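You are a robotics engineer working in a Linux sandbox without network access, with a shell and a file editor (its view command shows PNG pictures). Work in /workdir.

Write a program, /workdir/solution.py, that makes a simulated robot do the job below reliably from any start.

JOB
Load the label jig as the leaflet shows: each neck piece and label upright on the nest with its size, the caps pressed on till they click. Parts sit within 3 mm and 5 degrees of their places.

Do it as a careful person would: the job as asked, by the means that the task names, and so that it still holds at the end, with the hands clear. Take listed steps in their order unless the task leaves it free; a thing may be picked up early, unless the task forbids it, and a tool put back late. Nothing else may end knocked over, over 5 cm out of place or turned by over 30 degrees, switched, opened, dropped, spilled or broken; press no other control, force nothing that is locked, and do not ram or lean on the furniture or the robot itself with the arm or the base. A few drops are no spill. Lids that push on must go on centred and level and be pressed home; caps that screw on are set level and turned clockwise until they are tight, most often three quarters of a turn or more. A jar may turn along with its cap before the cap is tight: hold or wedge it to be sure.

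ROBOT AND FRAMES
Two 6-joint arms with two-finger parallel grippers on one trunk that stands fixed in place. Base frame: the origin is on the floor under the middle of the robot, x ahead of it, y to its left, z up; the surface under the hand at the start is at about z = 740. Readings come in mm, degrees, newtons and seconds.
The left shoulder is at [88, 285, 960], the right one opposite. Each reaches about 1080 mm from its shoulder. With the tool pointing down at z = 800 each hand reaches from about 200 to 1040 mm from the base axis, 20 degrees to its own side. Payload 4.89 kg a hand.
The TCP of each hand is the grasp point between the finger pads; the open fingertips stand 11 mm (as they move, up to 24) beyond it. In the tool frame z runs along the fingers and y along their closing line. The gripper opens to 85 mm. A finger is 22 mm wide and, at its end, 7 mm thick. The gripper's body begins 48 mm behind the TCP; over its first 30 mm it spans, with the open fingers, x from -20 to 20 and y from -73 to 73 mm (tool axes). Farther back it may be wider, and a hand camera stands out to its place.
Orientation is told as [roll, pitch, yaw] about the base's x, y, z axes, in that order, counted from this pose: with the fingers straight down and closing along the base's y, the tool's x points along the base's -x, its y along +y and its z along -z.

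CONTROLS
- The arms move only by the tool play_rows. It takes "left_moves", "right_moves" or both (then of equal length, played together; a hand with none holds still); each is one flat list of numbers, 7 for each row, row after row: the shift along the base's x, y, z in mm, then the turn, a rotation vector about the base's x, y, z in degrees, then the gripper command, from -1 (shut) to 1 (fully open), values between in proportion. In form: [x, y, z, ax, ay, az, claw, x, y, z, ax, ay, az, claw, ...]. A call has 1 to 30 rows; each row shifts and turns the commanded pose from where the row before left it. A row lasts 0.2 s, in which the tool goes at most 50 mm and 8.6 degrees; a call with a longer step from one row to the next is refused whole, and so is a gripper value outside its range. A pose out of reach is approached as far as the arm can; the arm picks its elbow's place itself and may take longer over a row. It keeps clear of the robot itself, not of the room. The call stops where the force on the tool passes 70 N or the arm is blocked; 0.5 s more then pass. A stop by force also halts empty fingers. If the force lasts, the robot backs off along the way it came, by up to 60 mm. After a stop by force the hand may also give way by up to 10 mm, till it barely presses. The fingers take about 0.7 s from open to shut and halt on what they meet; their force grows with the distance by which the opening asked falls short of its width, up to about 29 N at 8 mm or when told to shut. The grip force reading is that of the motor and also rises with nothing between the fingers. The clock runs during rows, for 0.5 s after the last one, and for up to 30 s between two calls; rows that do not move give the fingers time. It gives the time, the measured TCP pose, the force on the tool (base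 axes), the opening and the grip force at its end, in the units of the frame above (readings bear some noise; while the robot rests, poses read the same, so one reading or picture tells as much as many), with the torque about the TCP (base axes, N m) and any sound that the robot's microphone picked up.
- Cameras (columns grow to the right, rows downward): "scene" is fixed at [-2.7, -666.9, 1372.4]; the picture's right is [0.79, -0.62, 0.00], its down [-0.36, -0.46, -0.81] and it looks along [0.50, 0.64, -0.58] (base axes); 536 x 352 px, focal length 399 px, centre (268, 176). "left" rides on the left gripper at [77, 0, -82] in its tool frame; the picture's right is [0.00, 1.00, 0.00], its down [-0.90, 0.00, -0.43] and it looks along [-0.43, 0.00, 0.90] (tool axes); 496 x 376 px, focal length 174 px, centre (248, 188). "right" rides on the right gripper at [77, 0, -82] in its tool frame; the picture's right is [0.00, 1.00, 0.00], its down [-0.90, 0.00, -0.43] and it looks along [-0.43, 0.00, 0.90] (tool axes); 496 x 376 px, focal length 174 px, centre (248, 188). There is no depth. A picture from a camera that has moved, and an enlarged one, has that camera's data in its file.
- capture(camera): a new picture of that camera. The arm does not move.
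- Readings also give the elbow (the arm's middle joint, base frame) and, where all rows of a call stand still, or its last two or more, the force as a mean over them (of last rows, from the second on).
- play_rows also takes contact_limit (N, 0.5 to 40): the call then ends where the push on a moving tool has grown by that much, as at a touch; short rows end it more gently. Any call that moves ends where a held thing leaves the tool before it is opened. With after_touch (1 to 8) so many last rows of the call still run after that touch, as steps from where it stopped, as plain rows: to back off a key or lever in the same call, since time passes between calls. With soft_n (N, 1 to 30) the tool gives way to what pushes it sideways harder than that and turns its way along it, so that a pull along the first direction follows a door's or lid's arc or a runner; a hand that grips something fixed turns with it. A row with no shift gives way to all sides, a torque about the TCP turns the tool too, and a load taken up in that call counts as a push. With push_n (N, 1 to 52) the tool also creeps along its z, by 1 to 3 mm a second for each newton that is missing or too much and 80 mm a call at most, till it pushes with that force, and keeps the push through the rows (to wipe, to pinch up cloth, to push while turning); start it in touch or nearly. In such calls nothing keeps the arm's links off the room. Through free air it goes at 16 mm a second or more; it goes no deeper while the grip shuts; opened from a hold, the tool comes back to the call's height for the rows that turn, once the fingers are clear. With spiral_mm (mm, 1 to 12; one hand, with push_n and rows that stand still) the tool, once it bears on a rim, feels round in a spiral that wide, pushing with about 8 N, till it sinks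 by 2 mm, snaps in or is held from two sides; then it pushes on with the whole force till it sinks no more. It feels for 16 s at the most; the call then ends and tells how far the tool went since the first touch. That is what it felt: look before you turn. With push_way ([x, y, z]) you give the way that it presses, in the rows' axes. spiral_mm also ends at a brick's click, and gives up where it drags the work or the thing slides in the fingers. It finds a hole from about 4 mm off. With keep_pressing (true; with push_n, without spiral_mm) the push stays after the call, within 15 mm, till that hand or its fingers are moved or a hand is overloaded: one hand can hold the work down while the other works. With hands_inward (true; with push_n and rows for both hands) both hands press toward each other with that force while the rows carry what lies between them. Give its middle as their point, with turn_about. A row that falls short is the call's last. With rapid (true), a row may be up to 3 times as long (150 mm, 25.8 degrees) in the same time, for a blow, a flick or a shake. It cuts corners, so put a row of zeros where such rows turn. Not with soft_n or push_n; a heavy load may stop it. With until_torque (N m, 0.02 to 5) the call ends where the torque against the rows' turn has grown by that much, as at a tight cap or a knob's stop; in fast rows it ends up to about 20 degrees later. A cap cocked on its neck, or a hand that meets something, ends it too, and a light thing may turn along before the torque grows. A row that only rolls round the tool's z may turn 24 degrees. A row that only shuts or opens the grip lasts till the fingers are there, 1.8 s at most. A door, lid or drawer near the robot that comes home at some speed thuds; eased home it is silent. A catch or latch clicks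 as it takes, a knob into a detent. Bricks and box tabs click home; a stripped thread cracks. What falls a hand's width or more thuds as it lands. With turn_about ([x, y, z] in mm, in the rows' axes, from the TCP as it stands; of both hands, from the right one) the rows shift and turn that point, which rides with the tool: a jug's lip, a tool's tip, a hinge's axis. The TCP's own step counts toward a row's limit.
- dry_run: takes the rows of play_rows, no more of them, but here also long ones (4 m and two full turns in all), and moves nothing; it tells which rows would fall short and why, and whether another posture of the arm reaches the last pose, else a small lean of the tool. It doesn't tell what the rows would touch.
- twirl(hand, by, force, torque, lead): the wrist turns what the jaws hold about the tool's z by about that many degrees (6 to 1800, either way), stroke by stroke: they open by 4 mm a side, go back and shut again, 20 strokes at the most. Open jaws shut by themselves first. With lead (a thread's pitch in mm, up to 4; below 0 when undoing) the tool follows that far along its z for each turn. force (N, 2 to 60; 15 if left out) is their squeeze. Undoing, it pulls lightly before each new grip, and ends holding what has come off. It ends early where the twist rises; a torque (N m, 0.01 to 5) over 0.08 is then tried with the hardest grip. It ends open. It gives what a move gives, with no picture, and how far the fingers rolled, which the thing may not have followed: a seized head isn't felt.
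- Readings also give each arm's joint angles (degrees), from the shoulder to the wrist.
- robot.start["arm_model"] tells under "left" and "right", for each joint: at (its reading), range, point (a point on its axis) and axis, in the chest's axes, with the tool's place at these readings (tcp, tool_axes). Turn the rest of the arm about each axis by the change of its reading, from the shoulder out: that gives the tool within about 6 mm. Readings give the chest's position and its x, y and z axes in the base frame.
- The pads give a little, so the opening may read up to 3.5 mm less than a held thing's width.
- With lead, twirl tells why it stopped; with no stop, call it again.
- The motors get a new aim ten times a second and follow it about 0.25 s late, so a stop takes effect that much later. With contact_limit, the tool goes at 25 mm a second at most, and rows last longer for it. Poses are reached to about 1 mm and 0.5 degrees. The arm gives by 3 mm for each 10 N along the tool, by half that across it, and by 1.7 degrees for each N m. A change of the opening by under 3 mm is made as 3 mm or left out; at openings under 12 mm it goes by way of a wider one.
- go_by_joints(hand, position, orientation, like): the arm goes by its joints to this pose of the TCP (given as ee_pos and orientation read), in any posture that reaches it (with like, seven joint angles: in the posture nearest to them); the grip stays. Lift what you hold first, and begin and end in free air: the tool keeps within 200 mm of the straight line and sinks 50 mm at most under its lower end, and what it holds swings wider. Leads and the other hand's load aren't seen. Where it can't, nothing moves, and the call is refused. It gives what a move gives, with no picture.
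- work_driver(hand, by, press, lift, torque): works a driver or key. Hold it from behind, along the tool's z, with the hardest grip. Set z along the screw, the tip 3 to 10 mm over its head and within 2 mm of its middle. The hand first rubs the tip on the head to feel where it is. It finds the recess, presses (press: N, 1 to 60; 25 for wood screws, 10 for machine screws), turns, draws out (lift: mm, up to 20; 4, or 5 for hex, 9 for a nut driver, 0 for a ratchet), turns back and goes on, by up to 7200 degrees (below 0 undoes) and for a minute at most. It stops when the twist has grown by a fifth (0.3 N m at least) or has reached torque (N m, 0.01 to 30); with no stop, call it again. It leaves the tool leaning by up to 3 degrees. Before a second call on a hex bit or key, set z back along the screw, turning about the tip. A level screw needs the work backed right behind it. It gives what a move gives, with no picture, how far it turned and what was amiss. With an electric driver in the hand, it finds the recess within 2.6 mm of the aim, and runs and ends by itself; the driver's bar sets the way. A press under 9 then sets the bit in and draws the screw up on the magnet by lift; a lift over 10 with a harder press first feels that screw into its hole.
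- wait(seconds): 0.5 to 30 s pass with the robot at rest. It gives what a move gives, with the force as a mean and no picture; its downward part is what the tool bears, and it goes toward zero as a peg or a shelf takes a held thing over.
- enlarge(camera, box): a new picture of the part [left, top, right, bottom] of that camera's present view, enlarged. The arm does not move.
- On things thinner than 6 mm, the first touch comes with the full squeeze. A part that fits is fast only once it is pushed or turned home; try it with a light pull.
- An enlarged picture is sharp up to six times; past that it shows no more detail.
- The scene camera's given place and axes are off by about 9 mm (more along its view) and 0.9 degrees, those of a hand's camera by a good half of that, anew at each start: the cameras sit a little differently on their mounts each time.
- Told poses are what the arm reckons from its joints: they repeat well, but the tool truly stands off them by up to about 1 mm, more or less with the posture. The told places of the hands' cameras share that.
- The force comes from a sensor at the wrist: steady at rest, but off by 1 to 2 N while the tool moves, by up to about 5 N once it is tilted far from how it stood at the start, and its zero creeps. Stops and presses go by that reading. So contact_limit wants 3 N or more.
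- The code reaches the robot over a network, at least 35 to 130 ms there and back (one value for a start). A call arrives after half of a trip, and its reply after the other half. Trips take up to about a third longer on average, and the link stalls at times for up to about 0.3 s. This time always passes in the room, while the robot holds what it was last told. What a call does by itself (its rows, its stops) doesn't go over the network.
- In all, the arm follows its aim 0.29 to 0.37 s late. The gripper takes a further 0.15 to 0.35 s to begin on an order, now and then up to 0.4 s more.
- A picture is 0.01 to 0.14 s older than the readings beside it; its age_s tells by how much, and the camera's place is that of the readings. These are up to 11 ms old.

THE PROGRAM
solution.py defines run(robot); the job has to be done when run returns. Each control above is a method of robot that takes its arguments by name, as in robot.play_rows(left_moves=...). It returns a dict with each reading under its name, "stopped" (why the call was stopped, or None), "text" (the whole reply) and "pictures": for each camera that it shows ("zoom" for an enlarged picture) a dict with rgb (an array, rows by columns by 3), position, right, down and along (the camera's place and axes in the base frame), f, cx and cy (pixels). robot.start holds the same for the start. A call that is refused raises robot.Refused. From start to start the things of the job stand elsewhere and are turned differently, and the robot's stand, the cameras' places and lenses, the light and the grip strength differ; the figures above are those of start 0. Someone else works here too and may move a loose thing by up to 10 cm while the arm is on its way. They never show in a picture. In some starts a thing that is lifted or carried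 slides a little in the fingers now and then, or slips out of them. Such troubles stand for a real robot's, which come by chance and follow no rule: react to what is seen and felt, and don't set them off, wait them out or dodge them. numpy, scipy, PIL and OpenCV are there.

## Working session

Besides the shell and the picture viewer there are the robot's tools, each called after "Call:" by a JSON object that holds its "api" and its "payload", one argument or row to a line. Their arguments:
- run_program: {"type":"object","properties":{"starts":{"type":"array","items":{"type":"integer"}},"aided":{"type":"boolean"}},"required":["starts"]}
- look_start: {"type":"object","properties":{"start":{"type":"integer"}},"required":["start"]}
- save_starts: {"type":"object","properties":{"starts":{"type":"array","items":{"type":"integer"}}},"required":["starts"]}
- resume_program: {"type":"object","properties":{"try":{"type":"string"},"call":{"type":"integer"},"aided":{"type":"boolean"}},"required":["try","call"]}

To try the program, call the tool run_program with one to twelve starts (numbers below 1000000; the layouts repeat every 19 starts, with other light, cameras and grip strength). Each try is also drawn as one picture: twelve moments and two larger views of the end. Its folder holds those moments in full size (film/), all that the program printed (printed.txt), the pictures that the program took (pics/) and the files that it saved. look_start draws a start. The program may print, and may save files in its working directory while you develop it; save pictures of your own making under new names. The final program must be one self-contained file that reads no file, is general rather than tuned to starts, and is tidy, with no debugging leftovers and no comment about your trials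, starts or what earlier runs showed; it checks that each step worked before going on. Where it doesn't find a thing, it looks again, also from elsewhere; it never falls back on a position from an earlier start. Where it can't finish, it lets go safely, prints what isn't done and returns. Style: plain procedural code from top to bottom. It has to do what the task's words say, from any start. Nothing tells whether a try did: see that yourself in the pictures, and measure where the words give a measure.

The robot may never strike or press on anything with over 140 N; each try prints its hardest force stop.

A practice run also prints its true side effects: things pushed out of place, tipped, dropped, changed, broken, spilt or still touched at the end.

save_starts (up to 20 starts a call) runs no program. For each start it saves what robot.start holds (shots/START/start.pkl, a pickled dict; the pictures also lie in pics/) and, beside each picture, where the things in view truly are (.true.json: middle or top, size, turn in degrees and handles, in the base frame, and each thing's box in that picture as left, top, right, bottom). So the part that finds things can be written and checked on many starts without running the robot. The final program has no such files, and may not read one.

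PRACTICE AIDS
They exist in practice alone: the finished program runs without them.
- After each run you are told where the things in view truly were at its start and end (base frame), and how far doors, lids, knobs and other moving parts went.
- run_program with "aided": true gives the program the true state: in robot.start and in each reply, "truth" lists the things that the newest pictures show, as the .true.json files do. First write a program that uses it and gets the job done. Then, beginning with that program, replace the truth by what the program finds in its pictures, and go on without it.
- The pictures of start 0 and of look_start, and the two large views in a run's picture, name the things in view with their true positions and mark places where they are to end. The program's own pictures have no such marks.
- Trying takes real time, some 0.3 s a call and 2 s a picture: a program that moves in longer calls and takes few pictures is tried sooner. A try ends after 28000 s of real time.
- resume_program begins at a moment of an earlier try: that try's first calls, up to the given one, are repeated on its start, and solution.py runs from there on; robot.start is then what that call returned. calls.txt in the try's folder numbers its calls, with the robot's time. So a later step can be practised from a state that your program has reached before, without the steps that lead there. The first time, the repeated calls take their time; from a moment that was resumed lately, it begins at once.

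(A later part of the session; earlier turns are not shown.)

```bash
cd /workdir && cat src/a_base.py
```

```text
"""Load the label jig: pads, neck pieces, window guides, clamp caps, labels.

Poses are 4 x 4 matrices in the base frame (mm). A hand's frame lies at its TCP, with z from the
fingertips to the wrist and y along the closing line. A part's frame lies in the middle of its
underside, with z up and y across the edges that the fingers pinch.
"""
import itertools
import re

import cv2
import numpy as np
from scipy import ndimage
from scipy.optimize import least_squares
from scipy.spatial.transform import Rotation

SIDE = {"left": 1, "right": -1}
SIZE_HUES = {"S": 47, "M": 218, "L": 3, "XL": 130}

# The jig, in its own frame: origin in the middle of its top, x away from the robot.
TABLE_Z = 740.0
PLATE_HEIGHT = 12.0
STICKERS = [(8, 60), (8, -60), (-82, 60), (-82, -60)]
STICKER_TO_NEST = 44.0
STICKER_TO_WINDOW = 43.0
POST_Y = 124.0
POST_TOP = 22.0
NEST_WALLS = [(0, 56.1, 20, 1.5), (30.1, 40, 1.5, 8), (-30.1, 40, 1.5, 8)]

# The trays, each in its own frame on its top: half sizes, and the middles and half sizes of their rests.
TRAY_HALF = (165, 137)
TRAY_BESIDE_JIG = (-35, 295, -4)
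RESTS = {"left": [(x, y, 14.5, 35) for x in (39.5, 122.5) for y in (-68, 68)],
         "right": [(x, 98, 7, 20) for x in (-95, -25, 45, 115)]
         + [(x, y, 5, 15) for x in (-105, 105) for y in (-30, -105)]}

CAMERA_IN_HAND = np.array([-77.0, 0.0, 82.0])
WIDE_BOX = [112, 0, 384, 206]
SAFE_Z = 826.0
STILL = [0.0] * 6

world = {}


class Trouble(Exception):
    """A step that could not be done."""


# ---------------------------------------------------------------- poses

def pose(x=0.0, y=0.0, z=0.0, yaw=0.0, pitch=0.0, roll=0.0):
    T = np.eye(4)
    T[:3, :3] = Rotation.from_euler("xyz", [roll, pitch, yaw], degrees=True).as_matrix()
    T[:3, 3] = x, y, z
    return T


def inverse(T):
    return np.linalg.inv(T)


def carry(T, points):
    """Points of the frame T, told in the frame that T is told in."""
    return np.asarray(points, float) @ T[:3, :3].T + T[:3, 3]


def yaw_of(T):
    return float(np.degrees(np.arctan2(T[1, 0], T[0, 0])))


def pitch_of(T):
    return float(np.degrees(np.arcsin(np.clip(-T[2, 0], -1, 1))))


def tilt_of(T):
    return float(np.degrees(np.arccos(np.clip(T[2, 2], -1, 1))))


def wrap(angle, period=360):
    return (angle + period / 2) % period - period / 2


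def raised(T, by):
    return pose(z=by) @ T


def at_height(T, z):
    return raised(T, z - T[2, 3])


def levelled(T):
    return pose(*T[:3, 3], yaw_of(T))


def apart(A, B):
    """Level distance between two poses."""
    return float(np.hypot(*(A[:2, 3] - B[:2, 3])))


# ---------------------------------------------------------------- moving

def reading(hand, name):
    return world["reply"][hand + "_" + name]


def hand_pose(hand):
    roll, pitch, yaw = reading(hand, "orientation")
    return pose(*reading(hand, "ee_pos"), yaw, pitch, roll)


def finger_reach(gap):
    """How far the fingertips stand beyond the TCP at this opening."""
    return float(np.interp(gap, [0, 18, 30, 40, 50, 60, 70, 85],
                           [24.2, 24.5, 23.8, 22.7, 21.2, 19.1, 16.4, 11.2]))


def rows_between(A, B, step, turn_step=8):
    """Equal rows from A to B. A long turn about the vertical goes by way of yaw 0."""
    swing = yaw_of(B) - yaw_of(A)
    if abs(swing) > 170:
        middle = pose(*(A[:3, 3] + B[:3, 3]) / 2, yaw_of(A) + swing / 2, (pitch_of(A) + pitch_of(B)) / 2)
        return rows_between(A, middle, step, turn_step) + rows_between(middle, B, step, turn_step)
    shift = B[:3, 3] - A[:3, 3]
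    turn = Rotation.from_matrix(B[:3, :3] @ A[:3, :3].T).as_rotvec(degrees=True)
    count = int(max(1, np.ceil(np.linalg.norm(shift) / step), np.ceil(np.linalg.norm(turn) / turn_step)))
    return [[*(shift / count), *(turn / count)]] * count


def rows_through(hand, waypoints, step, turn_step=8):
    starts = [hand_pose(hand), *waypoints]
    return [row for A, B in zip(starts, waypoints) for row in rows_between(A, B, step, turn_step)]


def with_claw(hand, rows):
    claw = np.clip(world["gap"][hand] / 42.5 - 1, -1, 1)
    return {hand + "_moves": [float(v) for row in rows for v in (*row, claw)]}


def play(hand, rows, **options):
    """Play rows of six numbers at the hand's present opening. Tells why they stopped, if they did."""
    for first in range(0, len(rows), 30):
        reply = world["reply"] = world["robot"].play_rows(**with_claw(hand, rows[first:first + 30]), **options)
        world["clicks"] += bool(re.search(r"heard[^\n]*(snap|click)", reply["text"]))
        if reply["stopped"]:
            world["slipped"] |= "left the tool" in reply["stopped"]
            return reply["stopped"]
    return None


def move(hand, *waypoints, step=45, **options):
    """Go in straight lines through the waypoints. Tells why it stopped, if it did."""
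    return play(hand, rows_through(hand, waypoints, step) + [STILL], **options)


def set_gap(hand, gap):
    world["gap"][hand] = gap
    play(hand, [STILL] * 2)


def rise(hand, by):
    return move(hand, raised(hand_pose(hand), by), step=20)


def lower(hand, goal, beyond=0.0, step=2.5, force=4):
    """Go down gently to the goal and beyond it till something is touched. Tells how high over the goal it ended."""
    waypoints = [raised(goal, 5)] if hand_pose(hand)[2, 3] > goal[2, 3] + 7 else []
    move(hand, *waypoints, raised(goal, -beyond), step=step, contact_limit=force)
    return hand_pose(hand)[2, 3] - goal[2, 3]


def hand_hull(gap):
    """Balls (x, y, z, radius) that stand for the hand at this opening."""
    tip = -finger_reach(gap)
    fingers = [(x, side * (gap / 2 + out), z, 0) for side in (-1, 1) for x in np.linspace(-11, 11, 5)
               for z in np.arange(tip, 20, 6) for out in (0, 7 if z < tip + 9 else 16)]
    body = [(0, y, z, 20) for y in np.linspace(-1, 1, 5) * (gap / 2 + 11) for z in (45, 70)]
    wrist = [(0, 0, z, 50) for z in range(135, 300, 40)]
    return np.array(fingers + body + wrist + [(*CAMERA_IN_HAND, 28), (-45, 0, 100, 28)])


def solid(T, x, y, z, doubt=0.5):
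    """A box that spans these ranges of the frame T; doubt is how much smaller the thing may be."""
    ranges = np.array([x, y, z], float)
    middle, half = T @ pose(*ranges.mean(1)), np.ptp(ranges, axis=1) / 2
    return dict(into=inverse(middle), half=half, top=middle[2, 3] + abs(middle[2, :3]) @ half, doubt=doubt)


def block(T, x, y, half_x, half_y, height, doubt=0.5):
    """A box that stands on the plane z = 0 of the frame T."""
    return solid(T, (x - half_x, x + half_x), (y - half_y, y + half_y), (0, height), doubt)


def clearances(G, hull, solids):
    """How far the hand at G stays from each solid."""
    into = np.array([box["into"] for box in solids]).reshape(-1, 4, 4) @ G
    halves = np.array([box["half"] for box in solids]).reshape(-1, 3, 1)
    outside = abs(into[:, :3, :3] @ hull[:, :3].T + into[:, :3, 3:]) - halves
    return (np.linalg.norm(np.maximum(outside, 0), axis=1) + np.minimum(outside.max(1), 0) - hull[:, 3]).min(1)


def fits(G, hull, solids):
    return all(clearances(G, hull, solids) > [-box["doubt"] for box in solids])


def ground(points, solids):
    """How high the solids reach under each point."""
    heights = np.zeros(np.shape(points)[:-1])
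    for box in solids:
        local = carry(box["into"], points)
        heights = np.maximum(heights, box["top"] * in_box(local[..., 0], local[..., 1], *box["half"][:2]))
    return heights


def short_rows(hand, rows):
    """The numbers of the rows that the arm could not follow."""
    text = world["robot"].dry_run(**with_claw(hand, rows))["text"]
    return [int(n) for n in re.findall(r"\d+", text.split("(")[0])] if "short" in text else []


def route(hand, *goals):
    """Waypoints that lead up to a safe height, across, and down through the goals; None if there is no way."""
    here, hull = hand_pose(hand), hand_hull(world["gap"][hand])
    long_load = world["held"] is not None and world["held"]["kind"] == "guide"
    for height in (SAFE_Z + 24 * long_load, SAFE_Z + 90):
        up, over = (at_height(T, max(T[2, 3], height)) for T in (here, goals[0]))
        moved, turned = up.copy(), over.copy()
        moved[:3, 3], turned[:3, 3] = over[:3, 3], up[:3, 3]
        for across in ([over], [moved, over], [turned, over]):
            waypoints = [up] * bool(up[2, 3] > here[2, 3] + 1) + across + list(goals)[bool(np.allclose(over, goals[0])):]
            rows = rows_through(hand, waypoints, 200, 40)
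            short = short_rows(hand, rows) if len(rows) <= 30 else [0]
            if len(rows) in short:
                return None
            if not short and all(fits(G, hull, world["furniture"]) for G in poses_along(here, rows)):
                return waypoints
    return None


def poses_along(T, rows):
    for row in rows:
        T = T.copy()
        T[:3, :3] = Rotation.from_rotvec(row[3:], degrees=True).as_matrix() @ T[:3, :3]
        T[:3, 3] += row[:3]
        yield T


def travel(hand, goal, gap=None):
    """Go to the goal by a safe way, and to the opening meanwhile."""
    waypoints = route(hand, goal)
    if not waypoints:
        raise Trouble(f"the {hand} hand does not reach {np.round(goal[:3, 3])}")
    if gap is not None:
        world["gap"][hand] = gap
    stopped = move(hand, *waypoints)
    if stopped or np.linalg.norm(hand_pose(hand)[:3, 3] - goal[:3, 3]) > 6:
        raise Trouble(f"the {hand} hand stopped on its way ({stopped or 'it fell short'})")


def park(hand):
    travel(hand, pose(430, world["room"][1, 3] + SIDE[hand] * 400, 1020))


# ---------------------------------------------------------------- pictures

def mounted(picture, mount):
    """The camera's pose, corrected by its mount's error (mm, then degrees, in camera axes)."""
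    T = np.eye(4)
    T[:3, :3] = np.stack([picture["right"], picture["down"], picture["along"]], 1)
    T[:3, 3] = picture["position"]
    return T @ pose(*mount[:3], mount[5], mount[4], mount[3])


def make_view(picture, camera):
    rgb = np.asarray(picture["rgb"], np.float32) / world["white"][camera]
    view = dict(picture, rgb=rgb, T=mounted(picture, world["mount"][camera]), hand=None)
    if camera in SIDE:
        view.update(hand=hand_pose(camera), gap=reading(camera, "finger_gap"))
    view["free"] = free_pixels(view)
    return view


def project(view, points):
    local = (np.asarray(points, float) - view["T"][:3, 3]) @ view["T"][:3, :3]
    depth = np.maximum(local[..., 2:], 1e-3)
    return local[..., :2] / depth * view["f"] + [view["cx"] - 0.5, view["cy"] - 0.5]


def free_pixels(view):
    """Where the hand's own fingers and body do not hide the scene."""
    free = np.ones(view["rgb"].shape[:2], np.uint8)
    if view["hand"] is not None:
        inner, tip = view["gap"] / 2 - 1, -finger_reach(view["gap"]) - 1.5
        boxes = [((-22, 40), (-75, 75), (47, 60))]
        for s in (-1, 1):
            boxes.append(((-13, 13), (s * inner, s * (inner + 11)), (tip, 20)))
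            boxes.append(((-13, 13), (s * inner, s * (inner + 17)), (tip + 9, 20)))
            boxes.append(((-20, 20), (s * 0.85 * inner, s * 80), (tip + 36, 50)))
        for box in boxes:
            corners = project(view, carry(view["hand"], list(itertools.product(*box))))
            cv2.fillConvexPoly(free, cv2.convexHull(np.round(corners).astype(np.int32)), 0)
    return free.astype(np.float32)


def look(hand, box=WIDE_BOX):
    picture = world["robot"].enlarge(camera=hand, box=[float(v) for v in box])["pictures"]["zoom"]
    return make_view(picture, hand)


def look_at(hand, points, margin=12):
    """An enlarged picture of the smallest part of the camera's view that holds the points."""
    whole = world["lens"][hand]
    whole = dict(whole, T=hand_pose(hand) @ whole["in_hand"] @ pose(*world["mount"][hand][:3]))
    height, width = whole["rgb"].shape[:2]
    pixels = project(whole, points)
    low = np.clip(pixels.min(0) - margin, 0, [width, height])
    high = np.clip(pixels.max(0) + margin, 0, [width, height])
    half = np.array([width, height]) / 2 * np.clip(max((high - low) / [width, height]), 1 / 6, 0.98)
    middle = np.clip((low + high) / 2, half, [width, height] - half)
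    return look(hand, [*(middle - half), *(middle + half)])


def sample(image, pixels):
    pixels = np.asarray(pixels, np.float32)
    return cv2.remap(image, pixels[..., 0], pixels[..., 1], cv2.INTER_LINEAR)


def grid(half, grain):
    return np.arange(-round(half / grain), round(half / grain) + 1) * grain


def top_view(view, frame, half_x, half_y, grain):
    """The plane z = 0 of the frame as seen from above: colours, where they are valid, and places."""
    x, y = np.meshgrid(grid(half_x, grain), grid(half_y, grain), indexing="ij")
    places = carry(frame, np.stack([x, y, 0 * x], -1))
    pixels = project(view, places)
    return sample(view["rgb"], pixels), sample(view["free"], pixels) > 0.99, places


def hue_saturation(rgb):
    hsv = cv2.cvtColor(np.asarray(rgb, np.float32), cv2.COLOR_RGB2HSV)
    return hsv[..., 0], hsv[..., 1]


def ramp(value, low, high):
    return np.clip((value - low) / (high - low), 0, 1)


def in_box(x, y, half_x, half_y):
    return (abs(x) <= half_x) & (abs(y) <= half_y)


def search(likeness, frame, grain, pattern, radius, yaws, least, spacing):
    """Scores and poses, best first, where a top view matches a pattern.

    pattern(x, y) gives the area that should be alike and the area that should not.
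    """
    x, y = np.meshgrid(grid(radius, grain), grid(radius, grain), indexing="ij")
    best = np.full(likeness.shape, -1.0, np.float32)
    best_yaw = np.zeros(likeness.shape)
    for yaw in yaws:
        c, s = np.cos(np.radians(yaw)), np.sin(np.radians(yaw))
        alike, unlike = pattern(c * x + s * y, c * y - s * x)
        kernel = (alike / alike.sum() - unlike / unlike.sum()).astype(np.float32)
        score = cv2.filter2D(likeness.astype(np.float32), -1, kernel, borderType=cv2.BORDER_CONSTANT)
        best_yaw[score > best] = yaw
        best = np.maximum(best, score)
    i, j = np.indices(best.shape)
    x, y = (i - (best.shape[0] - 1) / 2) * grain, (j - (best.shape[1] - 1) / 2) * grain
    found = []
    while best.max() > least and len(found) < 16:
        peak = np.unravel_index(best.argmax(), best.shape)
        found.append((float(best[peak]), frame @ pose(x[peak], y[peak], 0, best_yaw[peak])))
        best[np.hypot(x - x[peak], y - y[peak]) < spacing] = -1
    return found


def camera_over(target, distance, yaw=0.0, pitch=0.0, roll=0.0):
    """The hand's pose that has the target in the middle of the wide picture."""
    T = pose(0, 0, 0, yaw, pitch, roll)
    sight = np.array([0.02, 0.0, -1.0])
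    T[:3, 3] = np.asarray(target) - T[:3, :3] @ (CAMERA_IN_HAND + distance * sight)
    return T


def stand_over(hand, point, distance):
    """Bring the camera over the point, higher or leaning if need be. Tells whether it got there."""
    for more, pitch in ((0, 0), (0, 12), (60, 0), (60, 20), (120, 0)):
        goal = camera_over(point, distance + more, 0, pitch)
        if route(hand, goal):
            travel(hand, goal, gap=85)
            return True
    return False


# ---------------------------------------------------------------- the jig and the cameras' mounts

def size_of(rgb):
    """The size that the colourful ones among these pixels stand for, or None."""
    hue, saturation = hue_saturation(np.reshape(rgb, (-1, 1, 3)))
    shares = {size: np.mean((abs(wrap(hue - tone)) < 26) & (saturation > 0.2)) for size, tone in SIZE_HUES.items()}
    size = max(shares, key=shares.get)
    return size if shares[size] > 0.25 else None


def plate_pattern(x, y):
    stickers = sum(in_box(x - sx, y - sy, 9, 25) for sx, sy in STICKERS)
    return stickers, in_box(x + 25, y, 68, 115) & ~(stickers > 0)


def spot_plate(view):
    """The jig's rough pose and the size that each nest's sticker names, or None."""
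    area = pose(550, 0, TABLE_Z + PLATE_HEIGHT)
    rgb, valid, _ = top_view(view, area, 350, 500, 2.5)
    colourful = ramp(hue_saturation(rgb)[1], 0.2, 0.4) * valid
    for _, plate in search(colourful, area, 2.5, plate_pattern, 150, range(-60, 61, 3), 0.4, 100):
        sizes = [size_of(top_view(view, plate @ pose(*at), 6, 22, 1)[0]) for at in STICKERS]
        if set(sizes) == set(SIZE_HUES):
            return plate, sizes
    return None


def find_plate():
    for x, y in ((480, 230), (600, 230), (380, 230), (520, 450)):
        for hand in SIDE:
            travel(hand, pose(x, SIDE[hand] * y, 1080), gap=85)
        for camera in ("left", "right", "scene"):
            found = spot_plate(make_view(world["robot"].capture(camera=camera)["pictures"][camera], camera))
            if found:
                return found
    raise Trouble("the jig was not found")


def has_colour(rgb, index):
    """Which pixels have the colour of a nest's sticker."""
    hue, saturation = hue_saturation(rgb)
    return (abs(wrap(hue - SIZE_HUES[world["sizes"][index]])) < 24) & (saturation > 0.3)


def sticker_middle(view, plate, index, within=28):
    """The middle of a nest's sticker, if the view shows all of it so near to where it should be."""
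    grain = 0.3 if within < 50 else 0.6
    rgb, valid, places = top_view(view, plate @ pose(*STICKERS[index]), 9 + within, 25 + within, grain)
    inner = ndimage.binary_erosion(np.ones_like(valid))
    labels, count = ndimage.label(has_colour(rgb, index) & valid)
    for label in np.nonzero(np.bincount(labels.ravel())[1:] > 450 / grain ** 2)[0] + 1:
        rows, columns = np.nonzero(labels == label)
        hull = cv2.convexHull(np.stack([columns, rows], 1).astype(np.int32))
        patch = cv2.fillConvexPoly(np.zeros(labels.shape, np.uint8), hull, 1) > 0
        short, long = sorted(np.array(cv2.minAreaRect(hull)[1]) * grain)
        whole = abs(long / short - 50 / 18) < 0.3 and abs(long - 50) < 10
        if whole and (valid & inner)[ndimage.binary_dilation(patch, iterations=3)].all():
            return places[patch].mean(0)
    return None


def calibrate(hand, plate):
    """Look at the jig from several sides to learn the camera's mount and where this hand finds the jig."""
    travel(hand, camera_over(carry(plate, [-37, 0, 0]), 260, yaw_of(plate), 5))
    views = [look(hand)]
    plate, world["sizes"] = spot_plate(views[0]) or (plate, world["sizes"])
    for aside, distance, *turn in ((0, 185, 90, 15, 0), (0, 185, 0, 28, 0), (110, 200, 0, 0, 0), (0, 170, 0, 0, 0),
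                                   (-110, 200, 0, 0, 0), (0, 185, -90, 15, 0), (0, 240, -90, 0, 0),
                                   (0, 200, 0, 10, 18 * SIDE[hand])):
        turn[0] += yaw_of(plate)
        travel(hand, camera_over(carry(plate, [-37, aside, 0]), distance, *turn))
        views.append(look_at(hand, carry(plate, list(itertools.product((-100, 26), (-95, 95), [0])))))
    bare, _, _ = top_view(views[0], plate, 90, 130, 2)
    bare = bare[(bare.max(-1) < 235) & (bare.min(-1) > 60)]
    white = np.median(bare / bare.mean(-1, keepdims=True), 0)
    world["white"][hand] = white
    views = [dict(view, rgb=view["rgb"] / white) for view in views]
    guess = [0] * 6 + [*plate[:3, 3], yaw_of(plate)]
    for _ in range(2):
        views = [dict(view, T=mounted(view, guess[:6])) for view in views]
        seen = []
        for view, index in itertools.product(views, range(4)):
            middle = sticker_middle(view, pose(*guess[6:]), index)
            if middle is not None:
                seen.append((view, index, project(view, middle)))
        if len(seen) < 14:
            raise Trouble(f"the {hand} camera sees too little of the jig")

        def misfit(v):
            return np.concatenate([
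                project(dict(view, T=mounted(view, v[:6])), carry(pose(*v[6:]), [*STICKERS[index], 0])) - pixel
                for view, index, pixel in seen])
        guess = least_squares(misfit, guess, loss="soft_l1", f_scale=0.5).x
    if np.median(abs(misfit(guess))) > 1:
        raise Trouble(f"the {hand} camera's views of the jig do not agree")
    world["mount"][hand] = guess[:6]
    world["plate"][hand] = pose(*guess[6:])


def jig_in_place(view, plate):
    """Whether the view shows a corner of a sticker just where it should be."""
    x, y = np.meshgrid(grid(5.5, 0.5), grid(5.5, 0.5), indexing="ij")
    for index, side, end in itertools.product(range(4), (-1, 1), (-1, 1)):
        rgb, valid, _ = top_view(view, plate @ pose(*STICKERS[index]) @ pose(9 * side, 25 * end), 5.5, 5.5, 0.5)
        coloured, outward = has_colour(rgb, index), np.maximum(x * side, y * end)
        if valid.all() and coloured[outward < -1.2].mean() > 0.9 and coloured[outward > 1.2].mean() < 0.04:
            return True
    return False


def follow_jig(hand):
    """Make sure that the jig still stands where it did, and find it anew if not. Tells whether the hand moved."""
    plate = world["plate"][hand]
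    known = carry(plate, [(*at, 0) for at in STICKERS])
    if jig_in_place(look_at(hand, known, 45), plate):
        return False
    for aside, distance in ((0, 260), (-110, 320), (110, 320), (0, 400)):
        travel(hand, camera_over(known.mean(0) + [0, aside, 0], distance))
        view = look(hand)
        middles = [sticker_middle(view, plate, index, 140) for index in range(4)]
        pairs = np.array([(a, b) for a, b in zip(known, middles) if b is not None])
        if len(pairs) < 2:
            continue
        moved = least_squares(lambda v: (carry(pose(*v[:2], 0, v[2]), pairs[:, 0]) - pairs[:, 1]).ravel(), [0] * 3)
        if abs(moved.fun).max() < 1:
            if abs(pairs[:, 0] - pairs[:, 1]).max() > 1.2:
                shift = pose(*moved.x[:2], 0, moved.x[2])
                world["plate"] = {name: shift @ T for name, T in world["plate"].items()}
                for part in world["parts"]:
                    if part["place"] is not None:
                        part["T"] = shift @ part["T"]
            return True
    raise Trouble("the jig is no longer to be seen")


def mark_room(room):
    """Mark out the leaflet's stand, the cloth and the bin; room is where the jig belongs between the trays."""
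    stand = room @ pose(150, 0, -PLATE_HEIGHT, pitch=30)
    world.update(room=room, furniture=[solid(stand, (0, 100), (-330, 330), (0, 70), 32),
                                       solid(stand, (0, 100), (-330, 330), (70, 290), 12),
                                       solid(room, (-5, 150), (-700, -420), (-12, 65), 12),
                                       solid(room, (155, 450), (-700, -395), (-12, 130), 12)])


def learn_jig():
    """Find the jig and calibrate both hands on it."""
    for _ in range(3):
        plate, world["sizes"] = find_plate()
        if not world["furniture"]:
            mark_room(plate)
        try:
            for hand, other in (("right", "left"), ("left", "right")):
                park(other)
                calibrate(hand, plate)
            if apart(*world["plate"].values()) < 5:
                return
        except Trouble as trouble:
            print(f"Trying again: {trouble}.")
    raise Trouble("the jig could not be measured")


def begin(robot):
    world.clear()
    world.update(robot=robot, reply=robot.start, gap=dict(left=85, right=85), room=pose(), plate={}, tray={}, lens={},
                 furniture=[], parts=[], tried=[], blocked=[], held=None, slipped=False, lost_at=None,
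                 false=[], clicks=0, clicked=set())
    world["mount"] = {camera: np.zeros(6) for camera in ("left", "right", "scene")}
    world["white"] = {camera: np.ones(3, np.float32) for camera in ("left", "right", "scene")}
    for hand in SIDE:
        picture = robot.start["pictures"][hand]
        world["lens"][hand] = dict(picture, in_hand=inverse(hand_pose(hand)) @ mounted(picture, np.zeros(6)))
```

```bash
cd /workdir && cat src/b_see.py
```

```text
# ---------------------------------------------------------------- what the parts look like

PAD_HALF = (54.1, 28.05)
NECK_HALF_WIDTH = {"S": 47.5, "M": 49.0, "L": 50.5, "XL": 52.0, None: 49.75}
LABEL_HALF_LENGTH = {"S": 28.1, "M": 28.4, "L": 28.7, "XL": 29.0, None: 28.55}
CAP_RADIUS, CAP_HEIGHT = 9.0, 17.0

# The boxes that each kind of part fills: x and y of the middle, half length, half width, height.
BULK = {"pad": [(0, 0, 54, 28, 8)], "neck piece": [(0, 0, 50, 27, 1.5)], "cap": [(0, 0, 8.5, 8.5, 17)],
        "label": [(0, 0, 29, 14, 0.5)],
        "guide": [(0, 19.6, 135, 2.4, 3), (0, -19.6, 135, 2.4, 3), (0, 0, 28, 22, 3), (113.5, 0, 21.5, 22, 3),
                  (-113.5, 0, 21.5, 22, 3), (0, 0, 15, 7, 21)]}
LOOSE_SLACK = (10, 10, 8, 10, 6, 8)


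def redness(rgb):
    return ramp(rgb[..., 0] / (rgb[..., 1] + 3), 1.45, 2.1)


def oliveness(rgb):
    red, green, blue = np.moveaxis(rgb + 1, -1, 0)
    return np.minimum(ramp(green / red, 0.8, 0.97), ramp(green / blue, 1.15, 1.55))


def darkness(rgb, width):
    """How much darker each pixel is than what lies round it, for things narrower than width pixels."""
    value = rgb.max(-1).astype(np.float32)
    around = cv2.morphologyEx(value, cv2.MORPH_CLOSE, np.ones((int(width) | 1,) * 2, np.uint8))
    return 1 - (value + 1) / (around + 1)


def likeness(kind, rgb, grain):
    """How much each pixel, grain mm wide, looks like a part of this kind."""
    if kind == "tray":
        return ramp(hue_saturation(rgb)[1], 0.15, 0.35)
    if kind == "pad":
        return redness(rgb)
    if kind == "neck piece":
        return oliveness(rgb)
    if kind == "cap":
        return -np.log(rgb.max(-1) + 15)
    return darkness(rgb, max(3, 5 / grain)) * (4.5 if kind == "guide" else 2.2)


def in_neck(x, y, grown):
    inside = np.hypot(x / (50 + grown), (y - 27) / (54 + grown)) <= 1
    return inside & (y <= 20 + grown + 7 * (x / 50) ** 2)


def tray_pattern(x, y):
    inside = in_box(x, y, *TRAY_HALF)
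    return inside & ~in_box(x, y, *np.subtract(TRAY_HALF, 16)), in_box(x, y, *np.add(TRAY_HALF, 16)) & ~inside


def pad_pattern(x, y):
    return in_box(x, y, 53, 27), in_box(x, y, 62, 36) & ~in_box(x, y, 56, 30)


def neck_pattern(x, y):
    return in_neck(x, y, -1), in_neck(x, y, 8) & ~in_neck(x, y, 2)


def label_pattern(x, y):
    return in_box(x, y, 27, 13), in_box(x, y, 36, 22) & ~in_box(x, y, 31, 17)


def knob_pattern(x, y):
    return in_box(x, y, 15, 6.5), in_box(x, y, 28, 18) & ~in_box(x, y, 22, 12)


def cap_pattern(x, y):
    return np.hypot(x, y) < 8, abs(np.hypot(x, y) - 18) < 2.5


# For each kind: its pattern, the pattern's radius, the turns to try, the height of the pattern over
# the underside, the least score of a find and the least distance between two parts.
SEARCH = {
    "pad": (pad_pattern, 74, range(0, 180, 4), 7, 0.55, 45),
    "neck piece": (neck_pattern, 70, range(0, 360, 5), 1.5, 0.55, 35),
    "guide": (knob_pattern, 34, range(0, 180, 4), 13, 0.72, 30),
    "cap": (cap_pattern, 22, [0], 9, 0.4, 15),
    "label": (label_pattern, 44, range(0, 180, 5), 0, 0.25, 32),
}


def spot(view, kind, centre, half):
    """Rough poses, best first, of the parts of a kind that lie within half of the centre and as high."""
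    pattern, radius, yaws, height, least, spacing = SEARCH[kind]
    frame = pose(*centre[:2], centre[2] + height)
    grain = 1.0 if kind in ("guide", "label") else 1.5
    rgb, valid, _ = top_view(view, frame, half + radius, half + radius, grain)
    if kind == "label":
        contrast = np.interp(np.linalg.norm(view["T"][:3, 3] - centre) / view["f"], [0.4, 1], [0.45, 0.2])
        alike = ramp(darkness(rgb, 5 / grain), contrast / 5, contrast) * valid
    elif kind in ("guide", "cap"):
        alike = ramp(darkness(rgb, 45 / grain), 0.25, 0.6) * ramp(np.ptp(rgb, axis=-1), 60, 30) * valid
    else:
        alike = likeness(kind, rgb, grain) * valid
    found = search(alike, frame, grain, pattern, radius, yaws, least, spacing)
    return [raised(T, -height) for _, T in found if apart(T, frame) < half * 1.42]


def trace(corners, spacing, closed=True):
    """Points along a chain of corners, and the chain's direction at each."""
    corners = np.asarray(corners, float)
    points, tangents = [], []
    for a, b in zip(corners, np.roll(corners, -1, 0) if closed else corners[1:]):
        length = np.linalg.norm(b - a)
        count = max(1, round(length / spacing))
        points += [a + (b - a) * (i + 0.5) / count for i in range(count)]
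        tangents += [(b - a) / length] * count
    return np.array(points), np.array(tangents)


def oblong(x0, x1, half_y, z, spacing):
    """The sides of an oblong, anticlockwise and short of its corners."""
    points, tangents = trace([(x0, -half_y, z), (x1, -half_y, z), (x1, half_y, z), (x0, half_y, z)], spacing)
    keep = np.maximum(half_y - abs(points[:, 1]), np.minimum(points[:, 0] - x0, x1 - points[:, 0])) > 2.5
    return points[keep], tangents[keep]


def outline(kind, size, view, T):
    """The part's outline in this view as points and directions in its own frame."""
    if kind == "tray":
        return oblong(-TRAY_HALF[0], *TRAY_HALF, 0, 5)
    if kind == "label":
        return oblong(2.1 - LABEL_HALF_LENGTH[size], LABEL_HALF_LENGTH[size] - 2.1, 12.15, 0.3, 1.5)
    if kind == "guide":
        windows = oblong(27.85, 92.15, 17.2, 3, 3), oblong(-92.15, -27.85, 17.2, 3, 3)
        return [np.concatenate(both) for both in zip(*windows)]
    if kind == "cap":
        angles = np.radians(np.arange(0, 360, 7.5))
        body = np.array([(r * np.cos(a), r * np.sin(a), z) for a in angles
                         for r, z in ((CAP_RADIUS, 0), (CAP_RADIUS, 15), (8.4, 16.4), (7, CAP_HEIGHT))])
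        hull = cv2.convexHull(project(view, carry(T, body)).astype(np.float32), clockwise=True, returnPoints=False)
        return trace(body[hull.ravel()], 0.7)
    if kind == "pad":
        squeezed = min(PAD_HALF[1], view["gap"] / 2)
        (points, tangents), height, rounding = oblong(-PAD_HALF[0], PAD_HALF[0], squeezed, 0, 3), 8.0, 2.4
    else:
        half = NECK_HALF_WIDTH[size]
        rim = [(-half * np.cos(a), 27 - 54 * np.sin(a), 0) for a in np.linspace(0.04, np.pi - 0.04, 50)]
        hem = [(half * u, 20 + 7 * u * u, 0) for u in np.linspace(0.94, -0.94, 40)]
        points, tangents = (np.concatenate(both) for both in zip(trace(rim, 3, False), trace(hem, 3, False)))
        height, rounding = 1.5, 0.75
    outward = np.cross(tangents, [0, 0, 1])
    sight = carry(inverse(T), view["T"][:3, 3]) - points
    slant = np.arctan2((sight * outward).sum(1), sight[:, 2])
    points[:, 2] = np.where(slant > 0, rounding, height - rounding) - rounding * np.sin(slant)
    return points - outward * (rounding * (1 - np.cos(slant)))[:, None], tangents


def find_edges(view, image, T, points, tangents, reach, line):
    """Look across the outline, reach mm either way, for its edge or for the middle of its dark line.

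    Gives the points that are in sight against a background unlike the part, the pixel found for each,
    the direction across, the mm in a pixel, and whether anything was found there.
    """
    pixels = project(view, carry(T, points))
    along = project(view, carry(T, points + 0.1 * tangents)) - pixels
    across = along[:, ::-1] * [-1, 1] / (np.linalg.norm(along, axis=1, keepdims=True) + 1e-9)
    scale = (carry(T, points) - view["T"][:3, 3]) @ view["T"][:3, 2] / view["f"]
    offsets = grid(reach / np.median(scale) + 4, 0.5)
    rays = pixels[:, None] + across[:, None] * offsets[None, :, None]
    seen = sample(view["free"], rays).min(1) > 0.99
    if line:
        strength = ndimage.gaussian_filter1d(sample(image, rays), max(1.5, 0.9 / np.median(scale)), axis=1)
    else:
        strength = -8 * ndimage.gaussian_filter1d(sample(image, rays), 2.5, axis=1, order=1)
        seen &= sample(image, rays[:, -4:]).mean(1) < 0.5
    rows = np.arange(len(points))
    nearness = 1 - 0.4 * (offsets / offsets[-1]) ** 2
    peak = (strength * nearness)[:, 7:-7].argmax(1) + 7
    near = peak[:, None] + np.arange(-6, 7)
    if line:
        weights = np.maximum(strength[rows[:, None], near] - 0.7 * strength[rows, peak][:, None], 1e-6)
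        shift = (weights * offsets[near]).sum(1) / weights.sum(1)
    else:
        colours = sample(view["rgb"], rays)[rows[:, None], near]
        step = colours[:, :2].mean(1) - colours[:, -2:].mean(1)
        inside = ((colours - colours[:, -2:].mean(1)[:, None]) * step[:, None]).sum(-1) / (
            (step ** 2).sum(-1, keepdims=True) + 1e-6)
        shift = offsets[peak] + (np.clip(inside, 0, 1).sum(1) - 6.5) * 0.5
    found = strength[rows, peak] > 0.25
    return [v[seen] for v in (points, pixels + across * shift[:, None], across, scale, found)]


def fit(views, kind, size, T, slack, in_sight=0.6):
    """Refine a part's pose from its outline. slack: how far (mm, degrees) x, y, z, yaw, pitch, roll may be off.

    Gives the pose and the share of the outline in sight that the pictures bear out.
    """
    images = [likeness(kind, view["rgb"], np.linalg.norm(T[:3, 3] - view["T"][:3, 3]) / view["f"])
              for view in views]
    first, change = T, np.zeros(6)
    for reach in (6, 3, 1.2):
        edges = [find_edges(view, image, T, *outline(kind, size, view, T), reach, kind in ("guide", "label"))
                 for view, image in zip(views, images)]
        found = np.concatenate([edge[4] for edge in edges])
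        if found.sum() < 15:
            return first, 0.0

        def misfit(v):
            return np.concatenate([
                ((project(view, carry(first @ pose(*v), points)) - pixels) * across).sum(1) * scale
                for view, (points, pixels, across, scale, _) in zip(views, edges)])[found]

        def cost(v):
            error = misfit(v) / (reach / 5)
            return np.concatenate([np.sign(error) * np.sqrt(np.log1p(error ** 2)) * 0.5, v / slack])
        change = least_squares(cost, change, x_scale=np.minimum(slack, 1)).x
        T = first @ pose(*change)
    whole = sum(len(outline(kind, size, view, T)[0]) for view in views)
    return T, float((abs(misfit(change)) < 0.5).sum() / max(len(found), in_sight * whole))


def best_fit(views, kind, size, starts, slack, in_sight=0.6):
    """The best of the fits from these poses; a good one ends the search."""
    best = starts[0], 0.0
    for start in starts:
        T, support = fit(views, kind, size, start, slack, in_sight)
        if support > best[1] + 0.03:
            best = T, support
        if support > 0.85:
            break
    return best


def marked_size(view, kind, T):
    """The size that the coloured mark on a neck piece or label names, or None."""
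    mark = (pose(-38.5, 10.3, 1.5), 5.5, 5.5) if kind == "neck piece" else (pose(19.6, 0, 0.3), 4.5, 10)
    rgb, valid, _ = top_view(view, T @ mark[0], *mark[1:], 0.4)
    if valid.mean() < 0.4:
        return None
    rgb = rgb[valid]
    if kind == "label":
        return size_of(rgb[rgb.max(-1) >= np.percentile(rgb.max(-1), 25)])
    cloth = np.median(hue_saturation(top_view(view, T @ pose(0, -5, 1.5), 20, 10, 1)[0])[1])
    hue, saturation = hue_saturation(rgb[:, None])
    return size_of(np.where((abs(hue - 55) < 35) & (saturation < 1.35 * cloth), 128, rgb))


def middle_of(part):
    return carry(part["T"], [0, 0, CAP_HEIGHT / 2 if part["kind"] == "cap" else 0])


def extent(kind):
    return np.max(BULK[kind], 0)[2:]


def look_at_part(hand, kind, T, around=12):
    x, y, z = extent(kind)
    return look_at(hand, carry(T, list(itertools.product((-x - around, x + around), (-y - around, y + around), (0, z)))))


def bore_showing(views, T):
    """How much darker the bore is than its rim in the view that faces the cap's open end best; 0.2 if none does."""
    facing = [-carry(inverse(T), view["T"][:3, 3])[2] / np.linalg.norm(view["T"][:3, 3] - T[:3, 3]) for view in views]
    contrasts = []
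    for view in (view for view, cosine in zip(views, facing) if cosine > max(0.2, 0.7 * max(facing))):
        value = top_view(view, T, 7, 7, 0.25)[0].max(-1)
        radius = np.hypot(*np.meshgrid(grid(7, 0.25), grid(7, 0.25)))
        contrasts.append(1 - np.percentile(value[radius < 3.3], 30) / np.percentile(value[abs(radius - 6) < 1], 30))
    return max(contrasts, default=0.2)


def fit_cap(views, middle):
    """The pose of a cap, whether it stands, lies or is upside down, and how well the views bear it out."""
    guesses = [(pose(*middle), (10, 10, 10, 0.01, 1, 1))]
    guesses += [(pose(*middle, yaw, 90), (10, 10, 10, 0.01, 5, 30)) for yaw in range(0, 180, 30)]
    T, support = max((fit(views, "cap", None, T @ pose(z=-CAP_HEIGHT / 2), slack) for T, slack in guesses),
                     key=lambda result: result[1])
    return max(T, T @ pose(z=CAP_HEIGHT, pitch=180), key=lambda T: bore_showing(views, T)), support


def recognise(view, kind, centre, half):
    """The part of this kind that the view shows best within half of the centre, or None."""
    found = []
    for T in spot(view, kind, centre, half)[:2]:
        size = None
        if kind == "cap":
            T, support = fit_cap([view], raised(T, CAP_HEIGHT / 2)[:3, 3])
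        elif kind == "guide":
            T, support = best_fit([view], kind, None, [T @ pose(yaw=yaw) for yaw in (0, -4, 4, -8, 8)], LOOSE_SLACK)
        elif kind == "pad":
            T, support = fit([view], kind, None, T, LOOSE_SLACK)
        else:
            starts = [T @ pose(*shift) for shift in ((0, 0), (4, 0), (-4, 0), (0, 4), (0, -4))]
            T, _ = best_fit([view], kind, None, starts, (10, 10, 1, 10, 1, 1))
            if kind == "label" and not marked_size(view, kind, T):
                T = T @ pose(yaw=180)
            size = marked_size(view, kind, T)
            T, support = fit([view], kind, size, T, LOOSE_SLACK) if size else (T, 0)
        if support > 0.35 and -15 < T[2, 3] - TABLE_Z < 60:
            found.append(dict(kind=kind, size=size, T=T, support=support, place=None))
        if support > 0.8:
            break
    return max(found, key=lambda part: part["support"], default=None)


def locate_tray(hand):
    """Measure where the tray on this hand's side stands."""
    x, y, z = TRAY_BESIDE_JIG
    tray = world["tray"].get(hand, world["plate"][hand] @ pose(x, SIDE[hand] * y, z))
    for distance in (340, 380, 440):
        if stand_over(hand, tray[:3, 3], distance):
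            view = look(hand)
            rgb, valid, _ = top_view(view, tray, 330, 330, 3)
            alike = np.where(valid, likeness("tray", rgb, 3), 0.5)
            found = search(alike, tray, 3, tray_pattern, 240, range(-30, 31, 2), 0.25, 200)
            tray = found[0][1] if found else tray
            measured, support = fit([view], "tray", None, tray, (10, 10, 0.01, 3, 0.01, 0.01))
            if support > 0.5:
                world["tray"][hand] = measured
                return
    raise Trouble(f"the {hand} tray was not found")


def learn_room():
    learn_jig()
    for hand in SIDE:
        locate_tray(hand)
        park(hand)
    x, y, z = TRAY_BESIDE_JIG
    mark_room(world["tray"]["right"] @ pose(-x, y, -z))
```

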